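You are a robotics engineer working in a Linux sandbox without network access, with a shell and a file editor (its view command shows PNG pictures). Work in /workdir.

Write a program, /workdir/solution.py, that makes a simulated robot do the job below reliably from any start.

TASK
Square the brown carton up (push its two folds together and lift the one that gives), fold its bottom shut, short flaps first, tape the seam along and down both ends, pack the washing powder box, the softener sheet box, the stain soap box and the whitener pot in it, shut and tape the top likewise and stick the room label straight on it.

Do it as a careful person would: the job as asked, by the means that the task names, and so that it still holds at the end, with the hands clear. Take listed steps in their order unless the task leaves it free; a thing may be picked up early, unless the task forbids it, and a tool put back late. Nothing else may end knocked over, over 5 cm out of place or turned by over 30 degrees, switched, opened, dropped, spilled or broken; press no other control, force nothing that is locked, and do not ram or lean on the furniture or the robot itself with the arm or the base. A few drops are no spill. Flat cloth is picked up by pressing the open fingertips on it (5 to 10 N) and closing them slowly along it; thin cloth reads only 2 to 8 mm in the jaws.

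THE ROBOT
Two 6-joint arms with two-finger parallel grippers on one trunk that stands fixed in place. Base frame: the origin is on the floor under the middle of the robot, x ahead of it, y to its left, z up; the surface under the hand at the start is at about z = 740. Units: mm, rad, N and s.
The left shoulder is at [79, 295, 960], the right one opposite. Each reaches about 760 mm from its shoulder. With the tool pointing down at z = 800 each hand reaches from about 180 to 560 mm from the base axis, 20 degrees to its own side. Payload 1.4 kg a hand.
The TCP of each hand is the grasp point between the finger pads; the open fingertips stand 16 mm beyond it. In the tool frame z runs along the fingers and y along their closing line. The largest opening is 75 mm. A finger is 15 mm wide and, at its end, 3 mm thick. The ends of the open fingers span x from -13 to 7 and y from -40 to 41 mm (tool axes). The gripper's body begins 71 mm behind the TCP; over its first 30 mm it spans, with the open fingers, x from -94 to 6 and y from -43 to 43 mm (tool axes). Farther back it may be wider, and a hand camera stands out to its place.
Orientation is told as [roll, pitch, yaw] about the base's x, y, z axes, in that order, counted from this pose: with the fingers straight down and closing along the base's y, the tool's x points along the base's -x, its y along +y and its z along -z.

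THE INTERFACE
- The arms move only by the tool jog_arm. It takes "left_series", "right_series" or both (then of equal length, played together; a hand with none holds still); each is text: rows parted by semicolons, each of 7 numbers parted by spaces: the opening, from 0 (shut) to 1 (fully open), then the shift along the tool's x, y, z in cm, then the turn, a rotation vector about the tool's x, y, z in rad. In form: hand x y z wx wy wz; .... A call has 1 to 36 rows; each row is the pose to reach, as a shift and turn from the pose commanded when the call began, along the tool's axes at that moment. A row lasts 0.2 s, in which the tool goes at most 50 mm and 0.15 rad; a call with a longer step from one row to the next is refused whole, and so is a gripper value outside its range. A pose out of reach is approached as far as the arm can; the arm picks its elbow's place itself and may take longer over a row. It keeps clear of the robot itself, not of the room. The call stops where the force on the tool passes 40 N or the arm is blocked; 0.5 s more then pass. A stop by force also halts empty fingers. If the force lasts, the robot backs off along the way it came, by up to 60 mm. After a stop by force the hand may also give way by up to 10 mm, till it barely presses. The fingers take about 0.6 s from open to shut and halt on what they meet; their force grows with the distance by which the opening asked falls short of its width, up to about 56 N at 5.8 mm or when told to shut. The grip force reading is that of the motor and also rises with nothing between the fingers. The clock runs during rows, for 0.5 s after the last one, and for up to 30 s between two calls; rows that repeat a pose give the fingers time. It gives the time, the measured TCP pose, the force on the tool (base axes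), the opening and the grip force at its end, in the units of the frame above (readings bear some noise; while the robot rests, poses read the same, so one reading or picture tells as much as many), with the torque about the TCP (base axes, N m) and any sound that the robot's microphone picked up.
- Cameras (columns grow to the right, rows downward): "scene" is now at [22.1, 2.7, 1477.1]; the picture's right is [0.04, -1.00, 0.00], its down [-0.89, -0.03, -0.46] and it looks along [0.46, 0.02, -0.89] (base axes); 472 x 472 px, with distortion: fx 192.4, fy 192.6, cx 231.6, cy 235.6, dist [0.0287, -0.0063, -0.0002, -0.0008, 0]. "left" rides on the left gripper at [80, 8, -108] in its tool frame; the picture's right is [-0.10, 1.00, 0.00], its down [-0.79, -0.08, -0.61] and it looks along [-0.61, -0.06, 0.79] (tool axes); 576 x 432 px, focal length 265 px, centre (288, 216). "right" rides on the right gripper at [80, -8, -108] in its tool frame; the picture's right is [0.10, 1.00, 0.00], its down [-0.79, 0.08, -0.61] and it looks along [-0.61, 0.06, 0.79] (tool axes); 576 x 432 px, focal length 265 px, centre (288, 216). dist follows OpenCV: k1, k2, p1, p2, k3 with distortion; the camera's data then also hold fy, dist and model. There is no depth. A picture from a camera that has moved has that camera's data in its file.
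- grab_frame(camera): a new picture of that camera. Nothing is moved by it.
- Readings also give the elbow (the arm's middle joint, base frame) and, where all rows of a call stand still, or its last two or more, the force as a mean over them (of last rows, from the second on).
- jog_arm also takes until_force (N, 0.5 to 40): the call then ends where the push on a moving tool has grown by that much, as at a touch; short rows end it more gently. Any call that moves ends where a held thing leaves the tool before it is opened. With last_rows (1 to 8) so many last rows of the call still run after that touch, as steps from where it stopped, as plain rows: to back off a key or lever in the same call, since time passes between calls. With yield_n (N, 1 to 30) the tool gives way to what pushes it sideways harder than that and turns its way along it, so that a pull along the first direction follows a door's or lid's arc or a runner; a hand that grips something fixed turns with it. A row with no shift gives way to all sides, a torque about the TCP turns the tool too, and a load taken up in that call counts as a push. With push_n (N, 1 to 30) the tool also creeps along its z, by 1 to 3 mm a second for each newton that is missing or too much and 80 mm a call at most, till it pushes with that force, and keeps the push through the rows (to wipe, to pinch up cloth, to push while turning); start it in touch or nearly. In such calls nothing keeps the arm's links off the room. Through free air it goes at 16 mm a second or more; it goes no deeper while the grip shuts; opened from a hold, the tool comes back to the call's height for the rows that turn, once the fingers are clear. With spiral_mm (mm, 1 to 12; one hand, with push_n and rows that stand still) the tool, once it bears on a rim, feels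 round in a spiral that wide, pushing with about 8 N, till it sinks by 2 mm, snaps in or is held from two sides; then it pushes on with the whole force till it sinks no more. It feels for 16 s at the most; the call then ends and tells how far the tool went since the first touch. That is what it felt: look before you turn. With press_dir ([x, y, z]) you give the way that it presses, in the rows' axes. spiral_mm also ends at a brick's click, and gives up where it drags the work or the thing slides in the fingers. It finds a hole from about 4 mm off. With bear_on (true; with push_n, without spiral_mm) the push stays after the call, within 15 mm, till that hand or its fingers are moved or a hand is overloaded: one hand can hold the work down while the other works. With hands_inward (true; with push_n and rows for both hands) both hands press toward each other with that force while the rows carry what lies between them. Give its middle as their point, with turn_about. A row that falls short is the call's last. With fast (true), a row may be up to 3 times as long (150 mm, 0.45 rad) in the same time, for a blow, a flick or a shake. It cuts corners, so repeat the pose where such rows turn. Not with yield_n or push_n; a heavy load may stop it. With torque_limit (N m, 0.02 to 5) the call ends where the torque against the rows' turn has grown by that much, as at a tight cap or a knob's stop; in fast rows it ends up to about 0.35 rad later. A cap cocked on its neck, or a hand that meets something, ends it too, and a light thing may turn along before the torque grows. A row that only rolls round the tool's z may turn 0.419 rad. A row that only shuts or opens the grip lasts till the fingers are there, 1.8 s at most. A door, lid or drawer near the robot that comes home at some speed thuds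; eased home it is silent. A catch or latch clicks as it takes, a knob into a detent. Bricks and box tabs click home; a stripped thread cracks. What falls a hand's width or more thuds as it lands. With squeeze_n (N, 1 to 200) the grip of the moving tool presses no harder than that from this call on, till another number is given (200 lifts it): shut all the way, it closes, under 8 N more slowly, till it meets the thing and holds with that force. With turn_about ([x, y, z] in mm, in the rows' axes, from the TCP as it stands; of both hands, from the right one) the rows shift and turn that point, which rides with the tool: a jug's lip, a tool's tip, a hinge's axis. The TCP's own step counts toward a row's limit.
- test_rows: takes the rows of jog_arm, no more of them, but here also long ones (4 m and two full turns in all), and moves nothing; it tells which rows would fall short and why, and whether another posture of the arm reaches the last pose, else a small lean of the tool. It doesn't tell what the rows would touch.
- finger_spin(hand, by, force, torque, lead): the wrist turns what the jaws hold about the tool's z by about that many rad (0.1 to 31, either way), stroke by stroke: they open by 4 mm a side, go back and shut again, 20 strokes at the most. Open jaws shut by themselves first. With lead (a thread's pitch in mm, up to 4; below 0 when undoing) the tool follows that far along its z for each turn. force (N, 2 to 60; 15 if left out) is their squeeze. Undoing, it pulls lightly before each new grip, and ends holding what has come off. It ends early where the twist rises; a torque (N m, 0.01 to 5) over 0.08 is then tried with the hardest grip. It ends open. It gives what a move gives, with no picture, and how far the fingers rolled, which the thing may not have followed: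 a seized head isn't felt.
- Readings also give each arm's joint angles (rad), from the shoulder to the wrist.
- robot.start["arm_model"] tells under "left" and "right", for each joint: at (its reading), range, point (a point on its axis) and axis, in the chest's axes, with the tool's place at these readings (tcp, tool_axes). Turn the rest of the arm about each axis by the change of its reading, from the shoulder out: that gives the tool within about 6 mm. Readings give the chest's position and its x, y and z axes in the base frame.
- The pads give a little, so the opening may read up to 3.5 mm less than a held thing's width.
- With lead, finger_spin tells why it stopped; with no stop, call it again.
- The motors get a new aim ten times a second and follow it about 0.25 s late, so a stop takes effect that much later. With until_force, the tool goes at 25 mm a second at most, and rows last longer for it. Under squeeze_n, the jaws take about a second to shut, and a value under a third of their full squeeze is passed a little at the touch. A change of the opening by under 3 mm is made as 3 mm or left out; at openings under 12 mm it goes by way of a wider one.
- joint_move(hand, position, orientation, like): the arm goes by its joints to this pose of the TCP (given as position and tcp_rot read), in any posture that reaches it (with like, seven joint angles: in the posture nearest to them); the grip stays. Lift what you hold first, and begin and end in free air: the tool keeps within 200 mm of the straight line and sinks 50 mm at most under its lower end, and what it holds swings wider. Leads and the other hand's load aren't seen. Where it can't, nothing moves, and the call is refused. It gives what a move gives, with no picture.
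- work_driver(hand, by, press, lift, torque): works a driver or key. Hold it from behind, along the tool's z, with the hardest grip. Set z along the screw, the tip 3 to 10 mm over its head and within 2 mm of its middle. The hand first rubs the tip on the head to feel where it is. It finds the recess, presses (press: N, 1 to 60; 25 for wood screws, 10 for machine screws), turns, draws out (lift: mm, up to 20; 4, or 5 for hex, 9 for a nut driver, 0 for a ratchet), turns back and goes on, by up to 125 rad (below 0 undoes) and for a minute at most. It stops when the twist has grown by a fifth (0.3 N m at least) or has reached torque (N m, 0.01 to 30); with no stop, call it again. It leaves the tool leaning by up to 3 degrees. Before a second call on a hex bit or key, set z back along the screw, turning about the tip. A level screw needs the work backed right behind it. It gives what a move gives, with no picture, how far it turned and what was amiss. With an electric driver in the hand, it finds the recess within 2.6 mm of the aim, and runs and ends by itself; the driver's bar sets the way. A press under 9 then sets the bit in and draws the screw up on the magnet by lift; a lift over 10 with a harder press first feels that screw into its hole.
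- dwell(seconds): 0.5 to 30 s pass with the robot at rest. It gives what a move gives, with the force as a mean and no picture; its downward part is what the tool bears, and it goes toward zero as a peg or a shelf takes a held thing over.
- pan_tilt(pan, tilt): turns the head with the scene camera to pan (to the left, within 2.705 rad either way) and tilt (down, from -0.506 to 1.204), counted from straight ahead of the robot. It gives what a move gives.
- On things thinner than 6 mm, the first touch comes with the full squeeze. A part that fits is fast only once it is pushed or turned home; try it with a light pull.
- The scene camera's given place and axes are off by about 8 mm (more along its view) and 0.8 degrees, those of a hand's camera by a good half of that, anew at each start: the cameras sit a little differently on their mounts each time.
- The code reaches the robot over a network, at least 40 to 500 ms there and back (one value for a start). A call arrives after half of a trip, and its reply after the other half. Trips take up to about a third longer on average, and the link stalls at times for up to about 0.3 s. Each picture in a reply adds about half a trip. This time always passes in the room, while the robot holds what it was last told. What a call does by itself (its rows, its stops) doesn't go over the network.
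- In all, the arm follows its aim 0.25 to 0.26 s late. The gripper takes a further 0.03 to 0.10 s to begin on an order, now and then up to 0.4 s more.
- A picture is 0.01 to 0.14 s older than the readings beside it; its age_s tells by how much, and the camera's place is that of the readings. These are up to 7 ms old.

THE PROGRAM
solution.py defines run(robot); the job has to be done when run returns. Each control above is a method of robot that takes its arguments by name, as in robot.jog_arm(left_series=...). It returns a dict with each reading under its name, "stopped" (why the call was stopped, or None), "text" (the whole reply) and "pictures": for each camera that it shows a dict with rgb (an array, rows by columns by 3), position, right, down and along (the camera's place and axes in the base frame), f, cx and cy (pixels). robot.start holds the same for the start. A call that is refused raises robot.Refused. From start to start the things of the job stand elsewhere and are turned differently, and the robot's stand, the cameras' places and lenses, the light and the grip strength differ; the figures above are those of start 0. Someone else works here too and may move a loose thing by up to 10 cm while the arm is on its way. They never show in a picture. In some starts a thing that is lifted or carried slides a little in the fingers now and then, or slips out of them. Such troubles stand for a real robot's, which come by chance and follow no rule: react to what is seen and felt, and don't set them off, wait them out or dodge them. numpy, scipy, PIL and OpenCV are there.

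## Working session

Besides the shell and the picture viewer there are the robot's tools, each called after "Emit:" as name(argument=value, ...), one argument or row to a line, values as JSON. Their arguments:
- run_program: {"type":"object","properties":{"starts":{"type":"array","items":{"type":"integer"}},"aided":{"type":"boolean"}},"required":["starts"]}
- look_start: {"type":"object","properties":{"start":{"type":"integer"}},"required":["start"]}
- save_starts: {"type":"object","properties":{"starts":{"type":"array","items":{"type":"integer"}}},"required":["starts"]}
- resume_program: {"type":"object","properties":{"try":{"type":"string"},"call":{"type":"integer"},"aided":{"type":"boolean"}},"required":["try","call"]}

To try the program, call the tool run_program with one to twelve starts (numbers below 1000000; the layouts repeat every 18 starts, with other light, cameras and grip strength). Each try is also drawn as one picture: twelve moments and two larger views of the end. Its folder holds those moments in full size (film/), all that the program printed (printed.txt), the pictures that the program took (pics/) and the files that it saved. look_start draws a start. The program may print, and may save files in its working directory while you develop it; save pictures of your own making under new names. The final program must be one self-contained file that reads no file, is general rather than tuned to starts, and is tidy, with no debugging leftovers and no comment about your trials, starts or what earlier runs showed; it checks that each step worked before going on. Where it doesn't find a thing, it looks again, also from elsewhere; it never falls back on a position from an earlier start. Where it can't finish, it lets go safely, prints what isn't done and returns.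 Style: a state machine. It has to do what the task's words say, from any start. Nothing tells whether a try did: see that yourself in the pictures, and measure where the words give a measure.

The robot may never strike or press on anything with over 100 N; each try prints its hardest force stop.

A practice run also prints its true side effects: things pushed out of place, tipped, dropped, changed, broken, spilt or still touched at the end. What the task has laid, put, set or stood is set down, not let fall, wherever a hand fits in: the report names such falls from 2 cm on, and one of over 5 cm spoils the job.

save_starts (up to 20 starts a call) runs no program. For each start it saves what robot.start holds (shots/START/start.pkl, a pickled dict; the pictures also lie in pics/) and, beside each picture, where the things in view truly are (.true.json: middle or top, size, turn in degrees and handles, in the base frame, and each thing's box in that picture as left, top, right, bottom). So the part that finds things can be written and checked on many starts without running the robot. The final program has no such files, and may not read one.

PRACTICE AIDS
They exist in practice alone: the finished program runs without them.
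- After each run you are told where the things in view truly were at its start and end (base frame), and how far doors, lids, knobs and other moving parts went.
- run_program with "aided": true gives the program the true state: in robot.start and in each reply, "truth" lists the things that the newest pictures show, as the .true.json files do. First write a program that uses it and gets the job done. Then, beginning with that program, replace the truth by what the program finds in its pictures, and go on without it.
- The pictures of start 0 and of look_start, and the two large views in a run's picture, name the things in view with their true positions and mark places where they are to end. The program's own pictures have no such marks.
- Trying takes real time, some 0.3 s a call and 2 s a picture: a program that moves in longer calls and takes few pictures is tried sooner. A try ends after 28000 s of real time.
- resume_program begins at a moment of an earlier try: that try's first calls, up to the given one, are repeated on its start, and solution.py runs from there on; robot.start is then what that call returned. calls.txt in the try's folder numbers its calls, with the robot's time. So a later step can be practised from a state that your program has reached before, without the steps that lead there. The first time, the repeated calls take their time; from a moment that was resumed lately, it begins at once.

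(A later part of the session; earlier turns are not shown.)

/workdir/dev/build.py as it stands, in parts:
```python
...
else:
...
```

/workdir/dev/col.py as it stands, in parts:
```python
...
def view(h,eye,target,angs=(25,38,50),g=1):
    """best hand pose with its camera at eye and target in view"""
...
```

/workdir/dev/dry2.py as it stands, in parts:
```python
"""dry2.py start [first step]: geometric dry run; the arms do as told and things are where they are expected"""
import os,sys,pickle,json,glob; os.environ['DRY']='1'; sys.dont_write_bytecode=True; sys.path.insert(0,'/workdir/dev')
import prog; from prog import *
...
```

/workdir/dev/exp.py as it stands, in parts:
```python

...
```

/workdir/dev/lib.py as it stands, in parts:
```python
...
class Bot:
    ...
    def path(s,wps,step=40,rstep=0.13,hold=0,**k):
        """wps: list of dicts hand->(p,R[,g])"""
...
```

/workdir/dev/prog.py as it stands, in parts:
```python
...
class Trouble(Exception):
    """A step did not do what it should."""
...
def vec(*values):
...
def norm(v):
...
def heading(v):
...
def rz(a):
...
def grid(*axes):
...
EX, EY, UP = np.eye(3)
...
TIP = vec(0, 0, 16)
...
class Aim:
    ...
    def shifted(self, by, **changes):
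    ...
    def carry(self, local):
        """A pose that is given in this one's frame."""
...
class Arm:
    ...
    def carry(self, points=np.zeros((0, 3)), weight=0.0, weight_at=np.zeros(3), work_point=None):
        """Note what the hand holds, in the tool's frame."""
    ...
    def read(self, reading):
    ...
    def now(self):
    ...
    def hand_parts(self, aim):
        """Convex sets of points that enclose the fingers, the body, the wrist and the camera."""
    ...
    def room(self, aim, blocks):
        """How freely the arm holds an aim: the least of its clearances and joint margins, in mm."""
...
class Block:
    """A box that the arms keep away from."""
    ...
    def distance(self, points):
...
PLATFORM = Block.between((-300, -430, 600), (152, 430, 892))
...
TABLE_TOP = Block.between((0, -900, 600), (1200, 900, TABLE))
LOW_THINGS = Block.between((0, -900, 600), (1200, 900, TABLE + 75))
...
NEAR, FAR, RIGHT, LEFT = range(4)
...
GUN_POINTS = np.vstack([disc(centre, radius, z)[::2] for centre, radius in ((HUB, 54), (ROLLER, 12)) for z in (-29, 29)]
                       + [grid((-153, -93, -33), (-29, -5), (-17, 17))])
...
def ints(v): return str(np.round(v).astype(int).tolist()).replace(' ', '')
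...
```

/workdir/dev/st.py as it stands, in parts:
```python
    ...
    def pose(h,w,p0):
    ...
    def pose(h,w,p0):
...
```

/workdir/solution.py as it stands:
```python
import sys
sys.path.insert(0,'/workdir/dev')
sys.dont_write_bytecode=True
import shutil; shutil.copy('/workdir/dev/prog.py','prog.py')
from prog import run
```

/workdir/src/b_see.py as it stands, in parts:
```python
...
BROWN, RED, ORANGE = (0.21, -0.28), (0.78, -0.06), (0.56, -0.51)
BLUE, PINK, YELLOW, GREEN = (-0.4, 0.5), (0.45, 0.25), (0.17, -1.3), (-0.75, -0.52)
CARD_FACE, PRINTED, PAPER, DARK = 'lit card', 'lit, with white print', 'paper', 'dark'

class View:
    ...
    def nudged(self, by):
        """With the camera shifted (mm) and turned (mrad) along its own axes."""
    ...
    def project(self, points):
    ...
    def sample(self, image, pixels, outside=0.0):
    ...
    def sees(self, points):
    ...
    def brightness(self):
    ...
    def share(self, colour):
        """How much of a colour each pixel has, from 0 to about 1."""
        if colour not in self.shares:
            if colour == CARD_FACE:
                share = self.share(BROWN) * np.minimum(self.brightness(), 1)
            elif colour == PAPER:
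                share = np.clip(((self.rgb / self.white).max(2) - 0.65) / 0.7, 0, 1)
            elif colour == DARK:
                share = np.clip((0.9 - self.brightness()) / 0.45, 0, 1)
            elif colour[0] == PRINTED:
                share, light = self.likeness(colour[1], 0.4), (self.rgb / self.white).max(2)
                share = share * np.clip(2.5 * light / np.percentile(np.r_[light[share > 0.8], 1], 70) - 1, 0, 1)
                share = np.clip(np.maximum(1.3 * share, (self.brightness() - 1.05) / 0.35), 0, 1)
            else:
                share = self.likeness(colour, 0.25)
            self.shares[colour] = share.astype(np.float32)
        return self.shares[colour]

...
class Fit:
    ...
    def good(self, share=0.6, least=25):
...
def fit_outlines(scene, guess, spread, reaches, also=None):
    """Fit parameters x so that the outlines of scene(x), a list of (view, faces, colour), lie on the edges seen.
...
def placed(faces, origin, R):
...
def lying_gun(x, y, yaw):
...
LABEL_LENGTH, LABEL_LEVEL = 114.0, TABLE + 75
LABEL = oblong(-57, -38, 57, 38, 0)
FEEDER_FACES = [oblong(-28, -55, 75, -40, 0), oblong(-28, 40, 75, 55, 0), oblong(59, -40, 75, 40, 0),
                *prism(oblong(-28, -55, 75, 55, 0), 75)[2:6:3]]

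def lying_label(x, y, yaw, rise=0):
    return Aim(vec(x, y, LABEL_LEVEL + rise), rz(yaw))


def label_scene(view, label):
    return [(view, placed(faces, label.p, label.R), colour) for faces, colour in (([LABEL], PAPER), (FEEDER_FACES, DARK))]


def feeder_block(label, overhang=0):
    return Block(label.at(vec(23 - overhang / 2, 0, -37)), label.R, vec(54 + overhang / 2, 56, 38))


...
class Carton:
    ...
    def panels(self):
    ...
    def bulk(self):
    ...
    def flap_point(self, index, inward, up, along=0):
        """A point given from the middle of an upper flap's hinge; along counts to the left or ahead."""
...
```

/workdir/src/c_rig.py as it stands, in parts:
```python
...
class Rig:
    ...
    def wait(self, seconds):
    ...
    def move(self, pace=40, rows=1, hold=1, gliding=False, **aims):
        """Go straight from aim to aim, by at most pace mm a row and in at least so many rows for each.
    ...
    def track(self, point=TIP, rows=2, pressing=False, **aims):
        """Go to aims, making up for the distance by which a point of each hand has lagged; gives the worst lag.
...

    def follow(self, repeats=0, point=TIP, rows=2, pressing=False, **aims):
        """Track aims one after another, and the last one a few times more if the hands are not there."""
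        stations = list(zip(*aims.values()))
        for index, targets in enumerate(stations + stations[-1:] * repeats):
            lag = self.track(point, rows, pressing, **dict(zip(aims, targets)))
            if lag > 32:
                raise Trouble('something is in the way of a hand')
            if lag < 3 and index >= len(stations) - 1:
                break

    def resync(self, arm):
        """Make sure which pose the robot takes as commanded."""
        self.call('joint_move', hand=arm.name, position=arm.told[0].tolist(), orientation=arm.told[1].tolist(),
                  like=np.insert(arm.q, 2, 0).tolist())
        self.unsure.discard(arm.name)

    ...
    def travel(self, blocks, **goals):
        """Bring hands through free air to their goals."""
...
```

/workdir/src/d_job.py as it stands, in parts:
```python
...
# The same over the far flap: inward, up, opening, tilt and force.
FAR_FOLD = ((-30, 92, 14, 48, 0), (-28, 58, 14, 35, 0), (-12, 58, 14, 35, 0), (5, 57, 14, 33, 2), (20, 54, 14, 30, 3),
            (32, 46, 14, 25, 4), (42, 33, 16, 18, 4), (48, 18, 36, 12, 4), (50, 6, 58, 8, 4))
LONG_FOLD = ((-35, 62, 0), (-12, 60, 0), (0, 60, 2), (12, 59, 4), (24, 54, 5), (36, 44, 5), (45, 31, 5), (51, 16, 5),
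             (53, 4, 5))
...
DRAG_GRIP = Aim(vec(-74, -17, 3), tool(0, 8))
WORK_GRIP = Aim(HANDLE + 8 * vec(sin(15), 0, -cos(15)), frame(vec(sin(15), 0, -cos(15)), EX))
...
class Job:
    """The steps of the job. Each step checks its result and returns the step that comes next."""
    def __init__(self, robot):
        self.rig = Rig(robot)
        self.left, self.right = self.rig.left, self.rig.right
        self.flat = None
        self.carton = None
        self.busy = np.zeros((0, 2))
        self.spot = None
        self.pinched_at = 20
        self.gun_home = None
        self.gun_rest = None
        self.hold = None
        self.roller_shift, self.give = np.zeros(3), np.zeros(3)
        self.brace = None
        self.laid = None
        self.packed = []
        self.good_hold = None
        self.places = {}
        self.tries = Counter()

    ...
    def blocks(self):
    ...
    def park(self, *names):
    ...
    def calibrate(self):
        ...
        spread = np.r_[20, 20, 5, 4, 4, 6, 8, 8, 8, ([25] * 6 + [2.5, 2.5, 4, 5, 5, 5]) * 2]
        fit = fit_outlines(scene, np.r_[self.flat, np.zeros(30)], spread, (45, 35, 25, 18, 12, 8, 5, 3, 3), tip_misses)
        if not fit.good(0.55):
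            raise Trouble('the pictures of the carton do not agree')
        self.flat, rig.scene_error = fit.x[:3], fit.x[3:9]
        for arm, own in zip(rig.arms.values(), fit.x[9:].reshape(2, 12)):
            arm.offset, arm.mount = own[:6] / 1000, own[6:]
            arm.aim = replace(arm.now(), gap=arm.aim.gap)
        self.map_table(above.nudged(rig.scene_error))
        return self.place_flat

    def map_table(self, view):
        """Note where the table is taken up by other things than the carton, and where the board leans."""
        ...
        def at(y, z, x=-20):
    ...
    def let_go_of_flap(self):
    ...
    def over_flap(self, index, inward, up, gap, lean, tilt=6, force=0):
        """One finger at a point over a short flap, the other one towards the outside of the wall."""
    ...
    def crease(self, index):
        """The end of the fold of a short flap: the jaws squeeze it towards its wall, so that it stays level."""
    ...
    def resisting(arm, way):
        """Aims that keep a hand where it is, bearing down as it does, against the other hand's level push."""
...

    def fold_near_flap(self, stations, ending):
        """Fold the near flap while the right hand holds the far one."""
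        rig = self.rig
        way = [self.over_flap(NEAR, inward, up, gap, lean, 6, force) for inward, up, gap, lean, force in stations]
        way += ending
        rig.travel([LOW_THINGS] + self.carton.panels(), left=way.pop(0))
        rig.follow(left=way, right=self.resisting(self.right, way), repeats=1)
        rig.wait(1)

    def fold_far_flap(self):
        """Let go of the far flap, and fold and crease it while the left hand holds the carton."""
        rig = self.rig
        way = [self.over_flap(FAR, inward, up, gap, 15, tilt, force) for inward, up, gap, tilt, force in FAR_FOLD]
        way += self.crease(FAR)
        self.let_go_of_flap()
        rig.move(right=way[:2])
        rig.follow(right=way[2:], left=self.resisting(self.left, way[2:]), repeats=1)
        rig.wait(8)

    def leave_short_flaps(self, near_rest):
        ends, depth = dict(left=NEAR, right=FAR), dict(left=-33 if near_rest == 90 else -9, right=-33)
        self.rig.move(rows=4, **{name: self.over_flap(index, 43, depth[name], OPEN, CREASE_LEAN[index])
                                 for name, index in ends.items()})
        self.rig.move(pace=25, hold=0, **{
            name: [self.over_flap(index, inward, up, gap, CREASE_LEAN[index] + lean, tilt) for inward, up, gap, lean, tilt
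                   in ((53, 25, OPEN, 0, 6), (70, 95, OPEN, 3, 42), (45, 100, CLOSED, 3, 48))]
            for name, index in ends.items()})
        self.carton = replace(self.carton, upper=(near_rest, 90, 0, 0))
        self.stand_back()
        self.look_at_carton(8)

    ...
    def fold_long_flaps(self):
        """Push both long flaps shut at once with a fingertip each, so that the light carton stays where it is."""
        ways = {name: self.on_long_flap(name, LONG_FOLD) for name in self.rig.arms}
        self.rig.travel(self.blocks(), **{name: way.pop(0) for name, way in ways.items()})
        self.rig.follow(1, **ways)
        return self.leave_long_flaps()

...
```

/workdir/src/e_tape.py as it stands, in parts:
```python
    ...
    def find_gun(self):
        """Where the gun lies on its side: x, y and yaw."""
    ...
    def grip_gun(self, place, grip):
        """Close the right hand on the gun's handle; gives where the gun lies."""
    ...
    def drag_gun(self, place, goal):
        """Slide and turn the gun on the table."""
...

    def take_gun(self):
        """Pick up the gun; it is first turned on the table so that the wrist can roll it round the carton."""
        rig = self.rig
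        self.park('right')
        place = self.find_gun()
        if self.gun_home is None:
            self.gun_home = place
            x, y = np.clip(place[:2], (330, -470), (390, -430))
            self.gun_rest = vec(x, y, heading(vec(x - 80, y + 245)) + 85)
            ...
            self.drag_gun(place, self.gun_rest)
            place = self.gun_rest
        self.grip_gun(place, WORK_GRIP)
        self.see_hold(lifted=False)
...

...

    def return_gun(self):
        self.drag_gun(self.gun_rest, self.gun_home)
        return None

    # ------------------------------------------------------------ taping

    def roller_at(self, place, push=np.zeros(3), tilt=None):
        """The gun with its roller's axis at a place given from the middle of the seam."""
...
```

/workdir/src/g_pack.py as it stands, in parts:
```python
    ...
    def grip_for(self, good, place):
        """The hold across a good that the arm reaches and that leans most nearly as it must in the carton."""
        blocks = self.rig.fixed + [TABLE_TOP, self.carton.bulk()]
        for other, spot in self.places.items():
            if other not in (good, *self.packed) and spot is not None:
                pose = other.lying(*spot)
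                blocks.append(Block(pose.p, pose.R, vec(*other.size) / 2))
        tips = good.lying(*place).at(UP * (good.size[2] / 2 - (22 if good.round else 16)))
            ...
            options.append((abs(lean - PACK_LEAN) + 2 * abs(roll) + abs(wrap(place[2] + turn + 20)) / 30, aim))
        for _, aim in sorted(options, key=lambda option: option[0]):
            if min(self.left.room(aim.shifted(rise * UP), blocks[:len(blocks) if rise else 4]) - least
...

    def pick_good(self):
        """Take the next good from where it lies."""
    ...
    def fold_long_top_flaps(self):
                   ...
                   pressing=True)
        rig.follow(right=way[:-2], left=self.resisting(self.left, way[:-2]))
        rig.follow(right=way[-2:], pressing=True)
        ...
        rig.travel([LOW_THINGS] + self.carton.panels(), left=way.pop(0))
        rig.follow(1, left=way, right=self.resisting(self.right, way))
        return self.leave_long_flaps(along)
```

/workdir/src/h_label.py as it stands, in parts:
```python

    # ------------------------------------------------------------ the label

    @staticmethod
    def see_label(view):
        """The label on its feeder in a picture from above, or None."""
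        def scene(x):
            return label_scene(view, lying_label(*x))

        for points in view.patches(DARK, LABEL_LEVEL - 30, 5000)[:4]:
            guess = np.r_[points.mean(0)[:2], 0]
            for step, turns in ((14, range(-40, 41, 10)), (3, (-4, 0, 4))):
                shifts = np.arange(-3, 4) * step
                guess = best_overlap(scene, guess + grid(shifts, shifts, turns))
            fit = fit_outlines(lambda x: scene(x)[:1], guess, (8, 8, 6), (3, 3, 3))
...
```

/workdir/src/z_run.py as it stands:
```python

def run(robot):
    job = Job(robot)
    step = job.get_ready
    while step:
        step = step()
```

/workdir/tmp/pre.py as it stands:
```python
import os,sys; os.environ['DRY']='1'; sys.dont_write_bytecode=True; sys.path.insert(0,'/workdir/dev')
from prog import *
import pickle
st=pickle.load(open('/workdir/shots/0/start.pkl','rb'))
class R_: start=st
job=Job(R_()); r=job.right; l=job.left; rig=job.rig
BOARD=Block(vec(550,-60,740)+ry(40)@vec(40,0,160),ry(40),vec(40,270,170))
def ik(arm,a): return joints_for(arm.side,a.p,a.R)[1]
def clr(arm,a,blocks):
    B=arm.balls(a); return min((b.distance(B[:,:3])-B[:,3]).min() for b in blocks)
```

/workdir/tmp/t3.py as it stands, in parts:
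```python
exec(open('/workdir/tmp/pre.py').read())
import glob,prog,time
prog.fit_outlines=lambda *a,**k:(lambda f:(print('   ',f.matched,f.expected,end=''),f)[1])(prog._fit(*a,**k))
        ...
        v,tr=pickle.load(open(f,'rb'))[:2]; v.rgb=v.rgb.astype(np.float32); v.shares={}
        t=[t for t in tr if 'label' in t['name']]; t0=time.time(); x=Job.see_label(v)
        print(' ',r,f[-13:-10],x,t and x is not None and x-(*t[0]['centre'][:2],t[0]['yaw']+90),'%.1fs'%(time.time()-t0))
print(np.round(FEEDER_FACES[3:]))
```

```bash
cd /workdir && python - <<'E'
s=open('src/b_see.py').read()
s=s.replace("CARD_FACE, PRINTED, PAPER, DARK = 'lit card', 'lit, with white print', 'paper', 'dark'","CARD_FACE, PRINTED, PAPER = 'lit card', 'lit, with white print', 'paper'")
s=s.replace('''            elif colour == DARK:
                share = np.clip((0.9 - self.brightness()) / 0.45, 0, 1)
''','')
s=s.replace("BLUE, PINK, YELLOW, GREEN = (-0.4, 0.5), (0.45, 0.25), (0.17, -1.3), (-0.75, -0.52)","BLUE, PINK, YELLOW, GREEN, TEAL = (-0.4, 0.5), (0.45, 0.25), (0.17, -1.3), (-0.75, -0.52), (-0.3, 0.0)")
i,j=s.index("FEEDER_FACES = "),s.index("def lying_label")
s=s[:i]+'''LABEL_BODY, LABEL_HEADER = grid((-50, -25, 0, 25), (-31, 31), [0]), grid((42, 50), (-28, 0, 28), [0])
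FEEDER_RIM = np.vstack([grid((-15, 20, 55), (-46, 46), [0]), grid([66], (-25, 25), [0])])
FEEDER_SIDES = np.vstack([grid((-15, 25, 60), [55], (-30, -55)), grid([-28], (-10, 35), [-62])])


'''+s[j:]
i,j=s.index("def label_scene"),s.index("def feeder_block")
s=s[:i]+'''def label_scene(views, label):
    return [(view, placed([LABEL], label.p, label.R), PAPER) for view in views]


def label_likeness(view, places, yaw):
    """How much each of these places looks like a white label with a teal header on a dark feeder."""
    def seen(image, spots, outside):
        points = (places[:, None] + spots @ rz(yaw).T).reshape(-1, 3)
        values = np.where(view.sees(points), view.sample(image, view.project(points)), outside)
        return values.reshape(len(places), -1).mean(1)

    light = np.minimum(view.brightness(), 1.3)
    return (seen(light, LABEL_BODY, 0) - seen(light, FEEDER_RIM, 1) - seen(light, FEEDER_SIDES, 1)
            + 0.5 * seen(view.share(TEAL), LABEL_HEADER, 0))


'''+s[j:]
open('src/b_see.py','w').write(s)
open('src/h_label.py','w').write('''
    # ------------------------------------------------------------ the label

    @staticmethod
    def see_label(view):
        """The label on its feeder in a picture from above: x, y and yaw, or None."""
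        places = grid(range(350, 820, 7), range(-640, -100, 7), [LABEL_LEVEL])
        likeness = {yaw: label_likeness(view, places, yaw) for yaw in range(-42, 43, 7)}
        yaw = max(likeness, key=lambda turn: likeness[turn].max())
        guess = np.r_[places[likeness[yaw].argmax(), :2], yaw]
        fit = fit_outlines(lambda x: label_scene([view], lying_label(*x)), guess, (6, 6, 5), (3, 3, 3))
        return fit.x if likeness[yaw].max() > 0.3 and fit.good(0.5, 6) else None
''')
E
python dev/build.py; sed -i 's/^import glob,prog,time/import glob,prog,time\n_ll=prog.label_likeness; B=[]\nprog.label_likeness=lambda *a:(lambda r:(B.append(r.max()),r)[1])(_ll(*a))/; s/t0=time.time(); x=Job/t0=time.time(); B.clear(); x=Job/; s/(time.time()-t0))/(time.time()-t0),round(max(B),2))/; /FEEDER_FACES/d' tmp/t3.py; python tmp/t3.py
```

```text
    8 11  114_start1 038 [ 699.8 -446.2   -4.8] [ 19.8 -11.2  -0.8] 0.4s 0.71
    3 5  114_start1 047 None False 0.4s -0.16
    14 14  114_start4 040 [ 569.4 -437.6    9.9] [-10.6  19.4  -1.1] 0.3s 0.78
    5 17  114_start4 049 None False 0.4s -0.27
    10 12  114_start7 037 None False 0.4s 0.25
    3 14  114_start7 046 None False 0.4s -0.37
    8 10  114_start9 040 [ 534.5 -368.     0.1] [15.5  2.   0.1] 0.4s 0.66
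    5 8  114_start9 048 None False 0.4s 0.39
    13 14  114_start13 039 [ 632.  -435.9    9.9] [ 4.  10.1 -1.1] 0.3s 0.73
    2 18  114_start13 064 None False 0.4s -0.41
    10 11  114_start16 038 [ 739.2 -457.3  -22. ] [ 18.2 -15.3   1. ] 0.4s 0.5
    8 10  115_start9 329 [ 528.6 -366.     0.4] [9.6 4.  0.4] 0.4s 0.65
    9 10  115_start9 339 [ 528.6 -365.7    0.5] [9.6 4.3 0.5] 0.4s 0.65
```

```bash
cd /workdir && python - <<'E'
def sub(f,*pairs):
    s=open(f).read()
    for a,b in pairs:
        assert a in s,(f,a)
        s=s.replace(a,b)
    open(f,'w').write(s)
open('/workdir/dev/ed.py','w').write('''def sub(f,*pairs):
    f='/workdir/src/'+f; s=open(f).read()
    for a,b in pairs:
        assert s.count(a)==1,(f,s.count(a),a)
        s=s.replace(a,b)
    open(f,'w').write(s)
def cut(f,a,b,new):
    f='/workdir/src/'+f; s=open(f).read(); i=s.index(a); j=s.index(b,i) if b else len(s)
    open(f,'w').write(s[:i]+new+s[j:])
''')
E
python - <<'E'
import sys; sys.path.insert(0,'/workdir/dev'); sys.dont_write_bytecode=True
from ed import *
sub('h_label.py',("max() > 0.3 and","max() > 0.12 and"))
cut('c_rig.py','    def follow(','    def resync','''    def follow(self, repeats=0, point=TIP, rows=2, pressing=False, patience=0, **aims):
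        """Track aims one after another. Where the hands lag, the last one is repeated, and with patience any."""
        stations = list(zip(*aims.values()))
        for targets in stations:
            last = targets is stations[-1] and repeats
            for _ in range(1 + (repeats if last else patience)):
                lag = self.track(point, rows, pressing, **dict(zip(aims, targets)))
                if lag > 32:
                    raise Trouble('something is in the way of a hand')
                if lag < (3 if last else 8):
                    break

''')
cut('d_job.py','FAR_FOLD =','LONG_FOLD =','''FAR_FOLD = ((-30, 92, 14, 48, 0), (-28, 60, 14, 35, 0), (-12, 60, 14, 35, 0), (6, 59, 14, 33, 3), (22, 57, 14, 30, 4),
            (35, 51, 14, 26, 4.5), (46, 42, 14, 21, 4.5), (54, 29, 18, 15, 4.5), (56, 14, 45, 10, 4.5))
''')
cut('d_job.py','    def fold_near_flap','    def leave_short_flaps','''    def fold_near_flap(self, stations, ending):
        """Fold the near flap while the right hand holds the far one."""
        rig = self.rig
        way = [self.over_flap(NEAR, inward, up, gap, lean, 6, force) for inward, up, gap, lean, force in stations]
        way += ending
        rig.travel([LOW_THINGS] + self.carton.panels(), left=way.pop(0))
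        rig.follow(left=way, right=self.resisting(self.right, way), repeats=1)
        rig.wait(1)

    def fold_far_flap(self):
        """Let go of the far flap, and fold and crease it while the left hand holds the carton."""
        rig, carton = self.rig, self.carton
        ahead = carton.R[:, 0]
        drift = (self.right.now().at(10 * UP) - carton.flap_point(FAR, -2, 47)) @ ahead
        self.carton = replace(carton, centre=carton.centre + ahead * drift)
        way = [self.over_flap(FAR, inward, up, gap, 15, tilt, force) for inward, up, gap, tilt, force in FAR_FOLD]
        self.let_go_of_flap()
        rig.move(right=way[:2])
        self.carton = replace(carton, centre=carton.centre + ahead * (drift - 4))
        way += self.crease(FAR)
        holding, folding = self.resisting(self.left, way), len(FAR_FOLD)
        rig.follow(right=way[2:folding], left=holding[2:folding], patience=2)
        rig.follow(right=way[folding:], left=holding[folding:], repeats=1)
        rig.wait(3)

''')
sub('d_job.py',("        self.rig.follow(1, **ways)","        self.rig.follow(1, patience=1, **ways)"),
 ("        self.map_table(above.nudged(rig.scene_error))\n","        above = above.nudged(rig.scene_error)\n        self.map_table(above)\n        self.label = self.see_label(above)\n"),
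 ("        self.gun_home = None\n","        self.label = None\n        self.gun_home = None\n"))
sub('g_pack.py',("rig.follow(right=way[:-2], left=self.resisting(self.left, way[:-2]))","rig.follow(right=way[:-2], left=self.resisting(self.left, way[:-2]), patience=1)"),
 ("rig.follow(1, left=way, right=self.resisting(self.right, way))","rig.follow(1, left=way, right=self.resisting(self.right, way), patience=1)"),
 ("blocks = self.rig.fixed + [TABLE_TOP, self.carton.bulk()]","blocks = self.rig.fixed + [TABLE_TOP, self.carton.bulk()]\n        others = []"),
 ("                blocks.append(Block(pose.p","                others.append(Block(pose.p"))
cut('g_pack.py',"        for _, aim in sorted(options","    def pick_good",'''        options.sort(key=lambda option: option[0])
        for berth in (24, 13):
            for _, aim in options:
                if (self.left.room(aim, blocks) > 4 and self.left.room(aim.shifted(25 * UP), blocks + others) > 4
                        and self.left.room(aim.shifted(70 * UP), blocks + others) > 10
                        and PLATFORM.distance(np.vstack(self.left.hand_parts(aim))).min() > berth):
                    return aim
        raise Trouble(f'the {good.name} is out of reach')

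''')
cut('e_tape.py',"    def take_gun","        self.grip_gun(place, WORK_GRIP)",'''    def off_feeder(self, place, overhang=0):
        """How far the gun, lying at a place, is from the label's feeder."""
        if self.label is None:
            return 100
        gun = lying_gun(*place)
        return feeder_block(lying_label(*self.label), overhang).distance(gun.p + GUN_POINTS @ gun.R.T).min()

    def lifting_room(self, place):
        return min(self.off_feeder(place, 30) - 10,
                   self.right.room(lying_gun(*place).carry(WORK_GRIP), self.rig.fixed))

    def rest_for_gun(self):
        """A place to which the gun can be slid, turned so that the wrist can roll it round the carton."""
        home = self.gun_home
        wish = np.clip(home[:2], (330, -470), (390, -430))

        def turned(x, y, more):
            return vec(x, y, heading(vec(x - 80, y + 245)) + 85 + more)

        def cost(option):
            place = turned(*option)
            way = min(self.off_feeder(home + (place - home) * t) for t in (0.1, 0.2, 0.35, 0.5, 0.7))
            lacks = vec(min(25, self.off_feeder(home)) - way, 32 - self.lifting_room(place),
                        22 - self.right.room(lying_gun(*place).carry(DRAG_GRIP), self.rig.fixed))
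            return norm(place[:2] - wish) + abs(option[2]) + 8 * np.maximum(lacks, 0).sum()

        return turned(*min(grid(range(270, 400, 20), range(-510, -360, 20), (-12, 0, 12)), key=cost))

    def take_gun(self):
        """Pick up the gun, after sliding it to where that can be done."""
        rig = self.rig
        self.park('right')
        place = self.find_gun()
        if self.gun_home is None:
            self.gun_home = place
            self.gun_rest = self.rest_for_gun()
        if self.lifting_room(place) < 20:
            self.drag_gun(place, self.gun_rest)
            place = self.gun_rest
''')
cut('e_tape.py',"    def return_gun","    # ------------------------------------------------------------ taping",'''    def return_gun(self):
        """Slide the gun back to its place, stopping a little short if the feeder is close."""
        short = np.clip(24 - self.off_feeder(self.gun_home), 0, 18)
        self.drag_gun(self.gun_rest, self.gun_home - short * EX)
        return None

''')
E
cat >> dev/stubs.py <<'E'
Job.see_label=lambda s,v:vec(*TR['room label']['centre'][:2],TR['room label']['yaw']+90)
E
python dev/build.py; cat > tmp/t5.py <<'E'
exec(open('/workdir/tmp/pre.py').read())
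import time
for n,g,lab in ((0,(320,-430,-10),(550,-365,-18)),(1,(457,-474,4),(680,-435,-4)),(6,(399,-333,8),(658,-393,-23)),(12,(341,-372,-3),(576,-403,8)),(4,(348,-452,10),(580,-457,11)),(2,(300,-474,-17),(631,-426,-5)),(3,(475,-340,17),(620,-360,2)),(9,(322,-377,0),(519,-370,0)),(16,(474,-422,11),(721,-442,-23))):
    job.gun_home=vec(*g); job.label=vec(*lab); t=time.time(); p=job.rest_for_gun()
    print(n,g,ints(p),'home off %d'%job.off_feeder(job.gun_home),'way',[int(job.off_feeder(job.gun_home+(p-job.gun_home)*t)) for t in (.1,.2,.35,.5,.7)],'lift %d'%job.lifting_room(p),'drag %d'%r.room(lying_gun(*p).carry(DRAG_GRIP),rig.fixed),'homedrag %d'%r.room(lying_gun(*g).carry(DRAG_GRIP),rig.fixed),'%.1fs'%(time.time()-t))
E
python tmp/t5.py; for s in 4 5 0; do FROM=fold_short_flaps python dev/dry2.py $s 2>&1| cut -c1-200 | awk '!s[$1]++ || /plan|TROUBLE/' | grep -v arms | tail -12; done
```

```text
0 (320, -430, -10) [310,-430,58] home off 96 way [79, 62, 40, 27, 40] lift 42 drag 80 homedrag 15 0.1s
1 (457, -474, 4) [390,-470,49] home off 38 way [37, 40, 50, 62, 82] lift 78 drag 105 homedrag 89 0.1s
6 (399, -333, 8) [390,-430,54] home off 71 way [71, 72, 75, 80, 89] lift 68 drag 106 homedrag 86 0.1s
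12 (341, -372, -3) [350,-430,63] home off 56 way [48, 41, 36, 34, 40] lift 33 drag 78 homedrag 26 0.1s
4 (348, -452, 10) [350,-450,60] home off 43 way [38, 35, 33, 33, 45] lift 53 drag 77 homedrag 71 0.1s
2 (300, -474, -17) [330,-470,43] home off 182 way [165, 150, 132, 119, 114] lift 81 drag 107 homedrag 9 0.1s
3 (475, -340, 17) [390,-430,66] home off -18 way [-18, -18, -14, 4, 32] lift 42 drag 76 homedrag 96 0.1s
9 (322, -377, 0) [270,-430,53] home off 12 way [13, 16, 22, 30, 47] lift 40 drag 48 homedrag 15 0.1s
16 (474, -422, 11) [390,-430,54] home off 46 way [57, 69, 87, 107, 137] lift 92 drag 106 homedrag 90 0.1s
    plan take_uppe:1288 ['right'] spare -2
    bend_near:1792 l ik -0.03@15/17 [0.74, 0.69, 0.97, 1.56, 1.41, -1.09]
    hover:1609 r room 3
get_ready@0 calibrate@5 place_flat@39 open_carton@48 stand_up@74 square_up@81 fold_short_flaps@91 fold_long_flaps@126 take_gun@139 tape_far_end@157 tape_seam@176 tape_near_end@202 lay_gun_down@219 tip
    plan take_uppe:1288 ['right'] spare -2
    grip_gun:1474 r room 6
    grip_gun:1475 r room 6
    bend_near:1792 l ik -0.03@15/17 [0.74, 0.69, 0.97, 1.56, 1.41, -1.09]
    stow_good:1925 l room 8
    pick_good:1886 l room 9
    hover:1609 r room 3
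    drag_gun:1492 r room 6
    drag_gun:1493 r room 6
    let_go_of:1484 r room 6
get_ready@0 calibrate@6 place_flat@38 open_carton@46 stand_up@72 square_up@79 fold_short_flaps@89 fold_long_flaps@124 take_gun@137 tape_far_end@155 tape_seam@174 tape_near_end@200 lay_gun_down@217 tip
    plan take_uppe:1288 ['right'] spare -2
    bend_near:1792 l ik -0.03@15/17 [0.74, 0.69, 0.97, 1.56, 1.41, -1.09]
    hover:1609 r room 3
get_ready@0 calibrate@6 place_flat@40 open_carton@49 stand_up@75 square_up@82 fold_short_flaps@92 fold_long_flaps@127 take_gun@140 tape_far_end@158 tape_seam@177 tape_near_end@203 lay_gun_down@220 tip
```

```bash
cd /workdir && ls src dev && wc -l src/* && ls -la solution.py && cat dev/build.py && tail -30 solution.py
```

```text
dev:
__pycache__
build.py
col.py
dry.py
dry2.py
ed.py
exp.py
fit.py
frc.py
gun.py
harness.py
lg.py
lib.py
lib0.py
mont.py
off.py
prog.py
st.py
stubs.py
tl.py
vis.py

src:
a_core.py
b_see.py
c_rig.py
d_job.py
e_tape.py
f_turn.py
g_pack.py
h_label.py
y_recover.py
z_run.py
  302 src/a_core.py
  417 src/b_see.py
  232 src/c_rig.py
  489 src/d_job.py
  284 src/e_tape.py
   81 src/f_turn.py
  173 src/g_pack.py
   12 src/h_label.py
   25 src/y_recover.py
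    6 src/z_run.py
 2021 total
-rw-r--r-- 1 agent agent 156 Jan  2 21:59 solution.py
"""build.py [final | STOP_AT] [exp]: writes solution.py"""
import sys,glob
src=''.join(open(f).read() for f in sorted(glob.glob('/workdir/src/[a-y]_*.py')))
args=sys.argv[1:]; exp=open('/workdir/dev/exp.py').read() if 'exp' in args else ''
arg=([a for a in args if a!='exp']+[''])[0]
if arg=='final': out=src+open('/workdir/src/z_run.py').read()
else:
    open('/workdir/dev/prog.py','w').write(src+open('/workdir/dev/harness.py').read().replace('@STOP@',arg)+exp)
    out="import sys\nsys.path.insert(0,'/workdir/dev')\nsys.dont_write_bytecode=True\nimport shutil; shutil.copy('/workdir/dev/prog.py','prog.py')\nfrom prog import run\n"
open('/workdir/solution.py','w').write(out)
import sys
sys.path.insert(0,'/workdir/dev')
sys.dont_write_bytecode=True
import shutil; shutil.copy('/workdir/dev/prog.py','prog.py')
from prog import run
```

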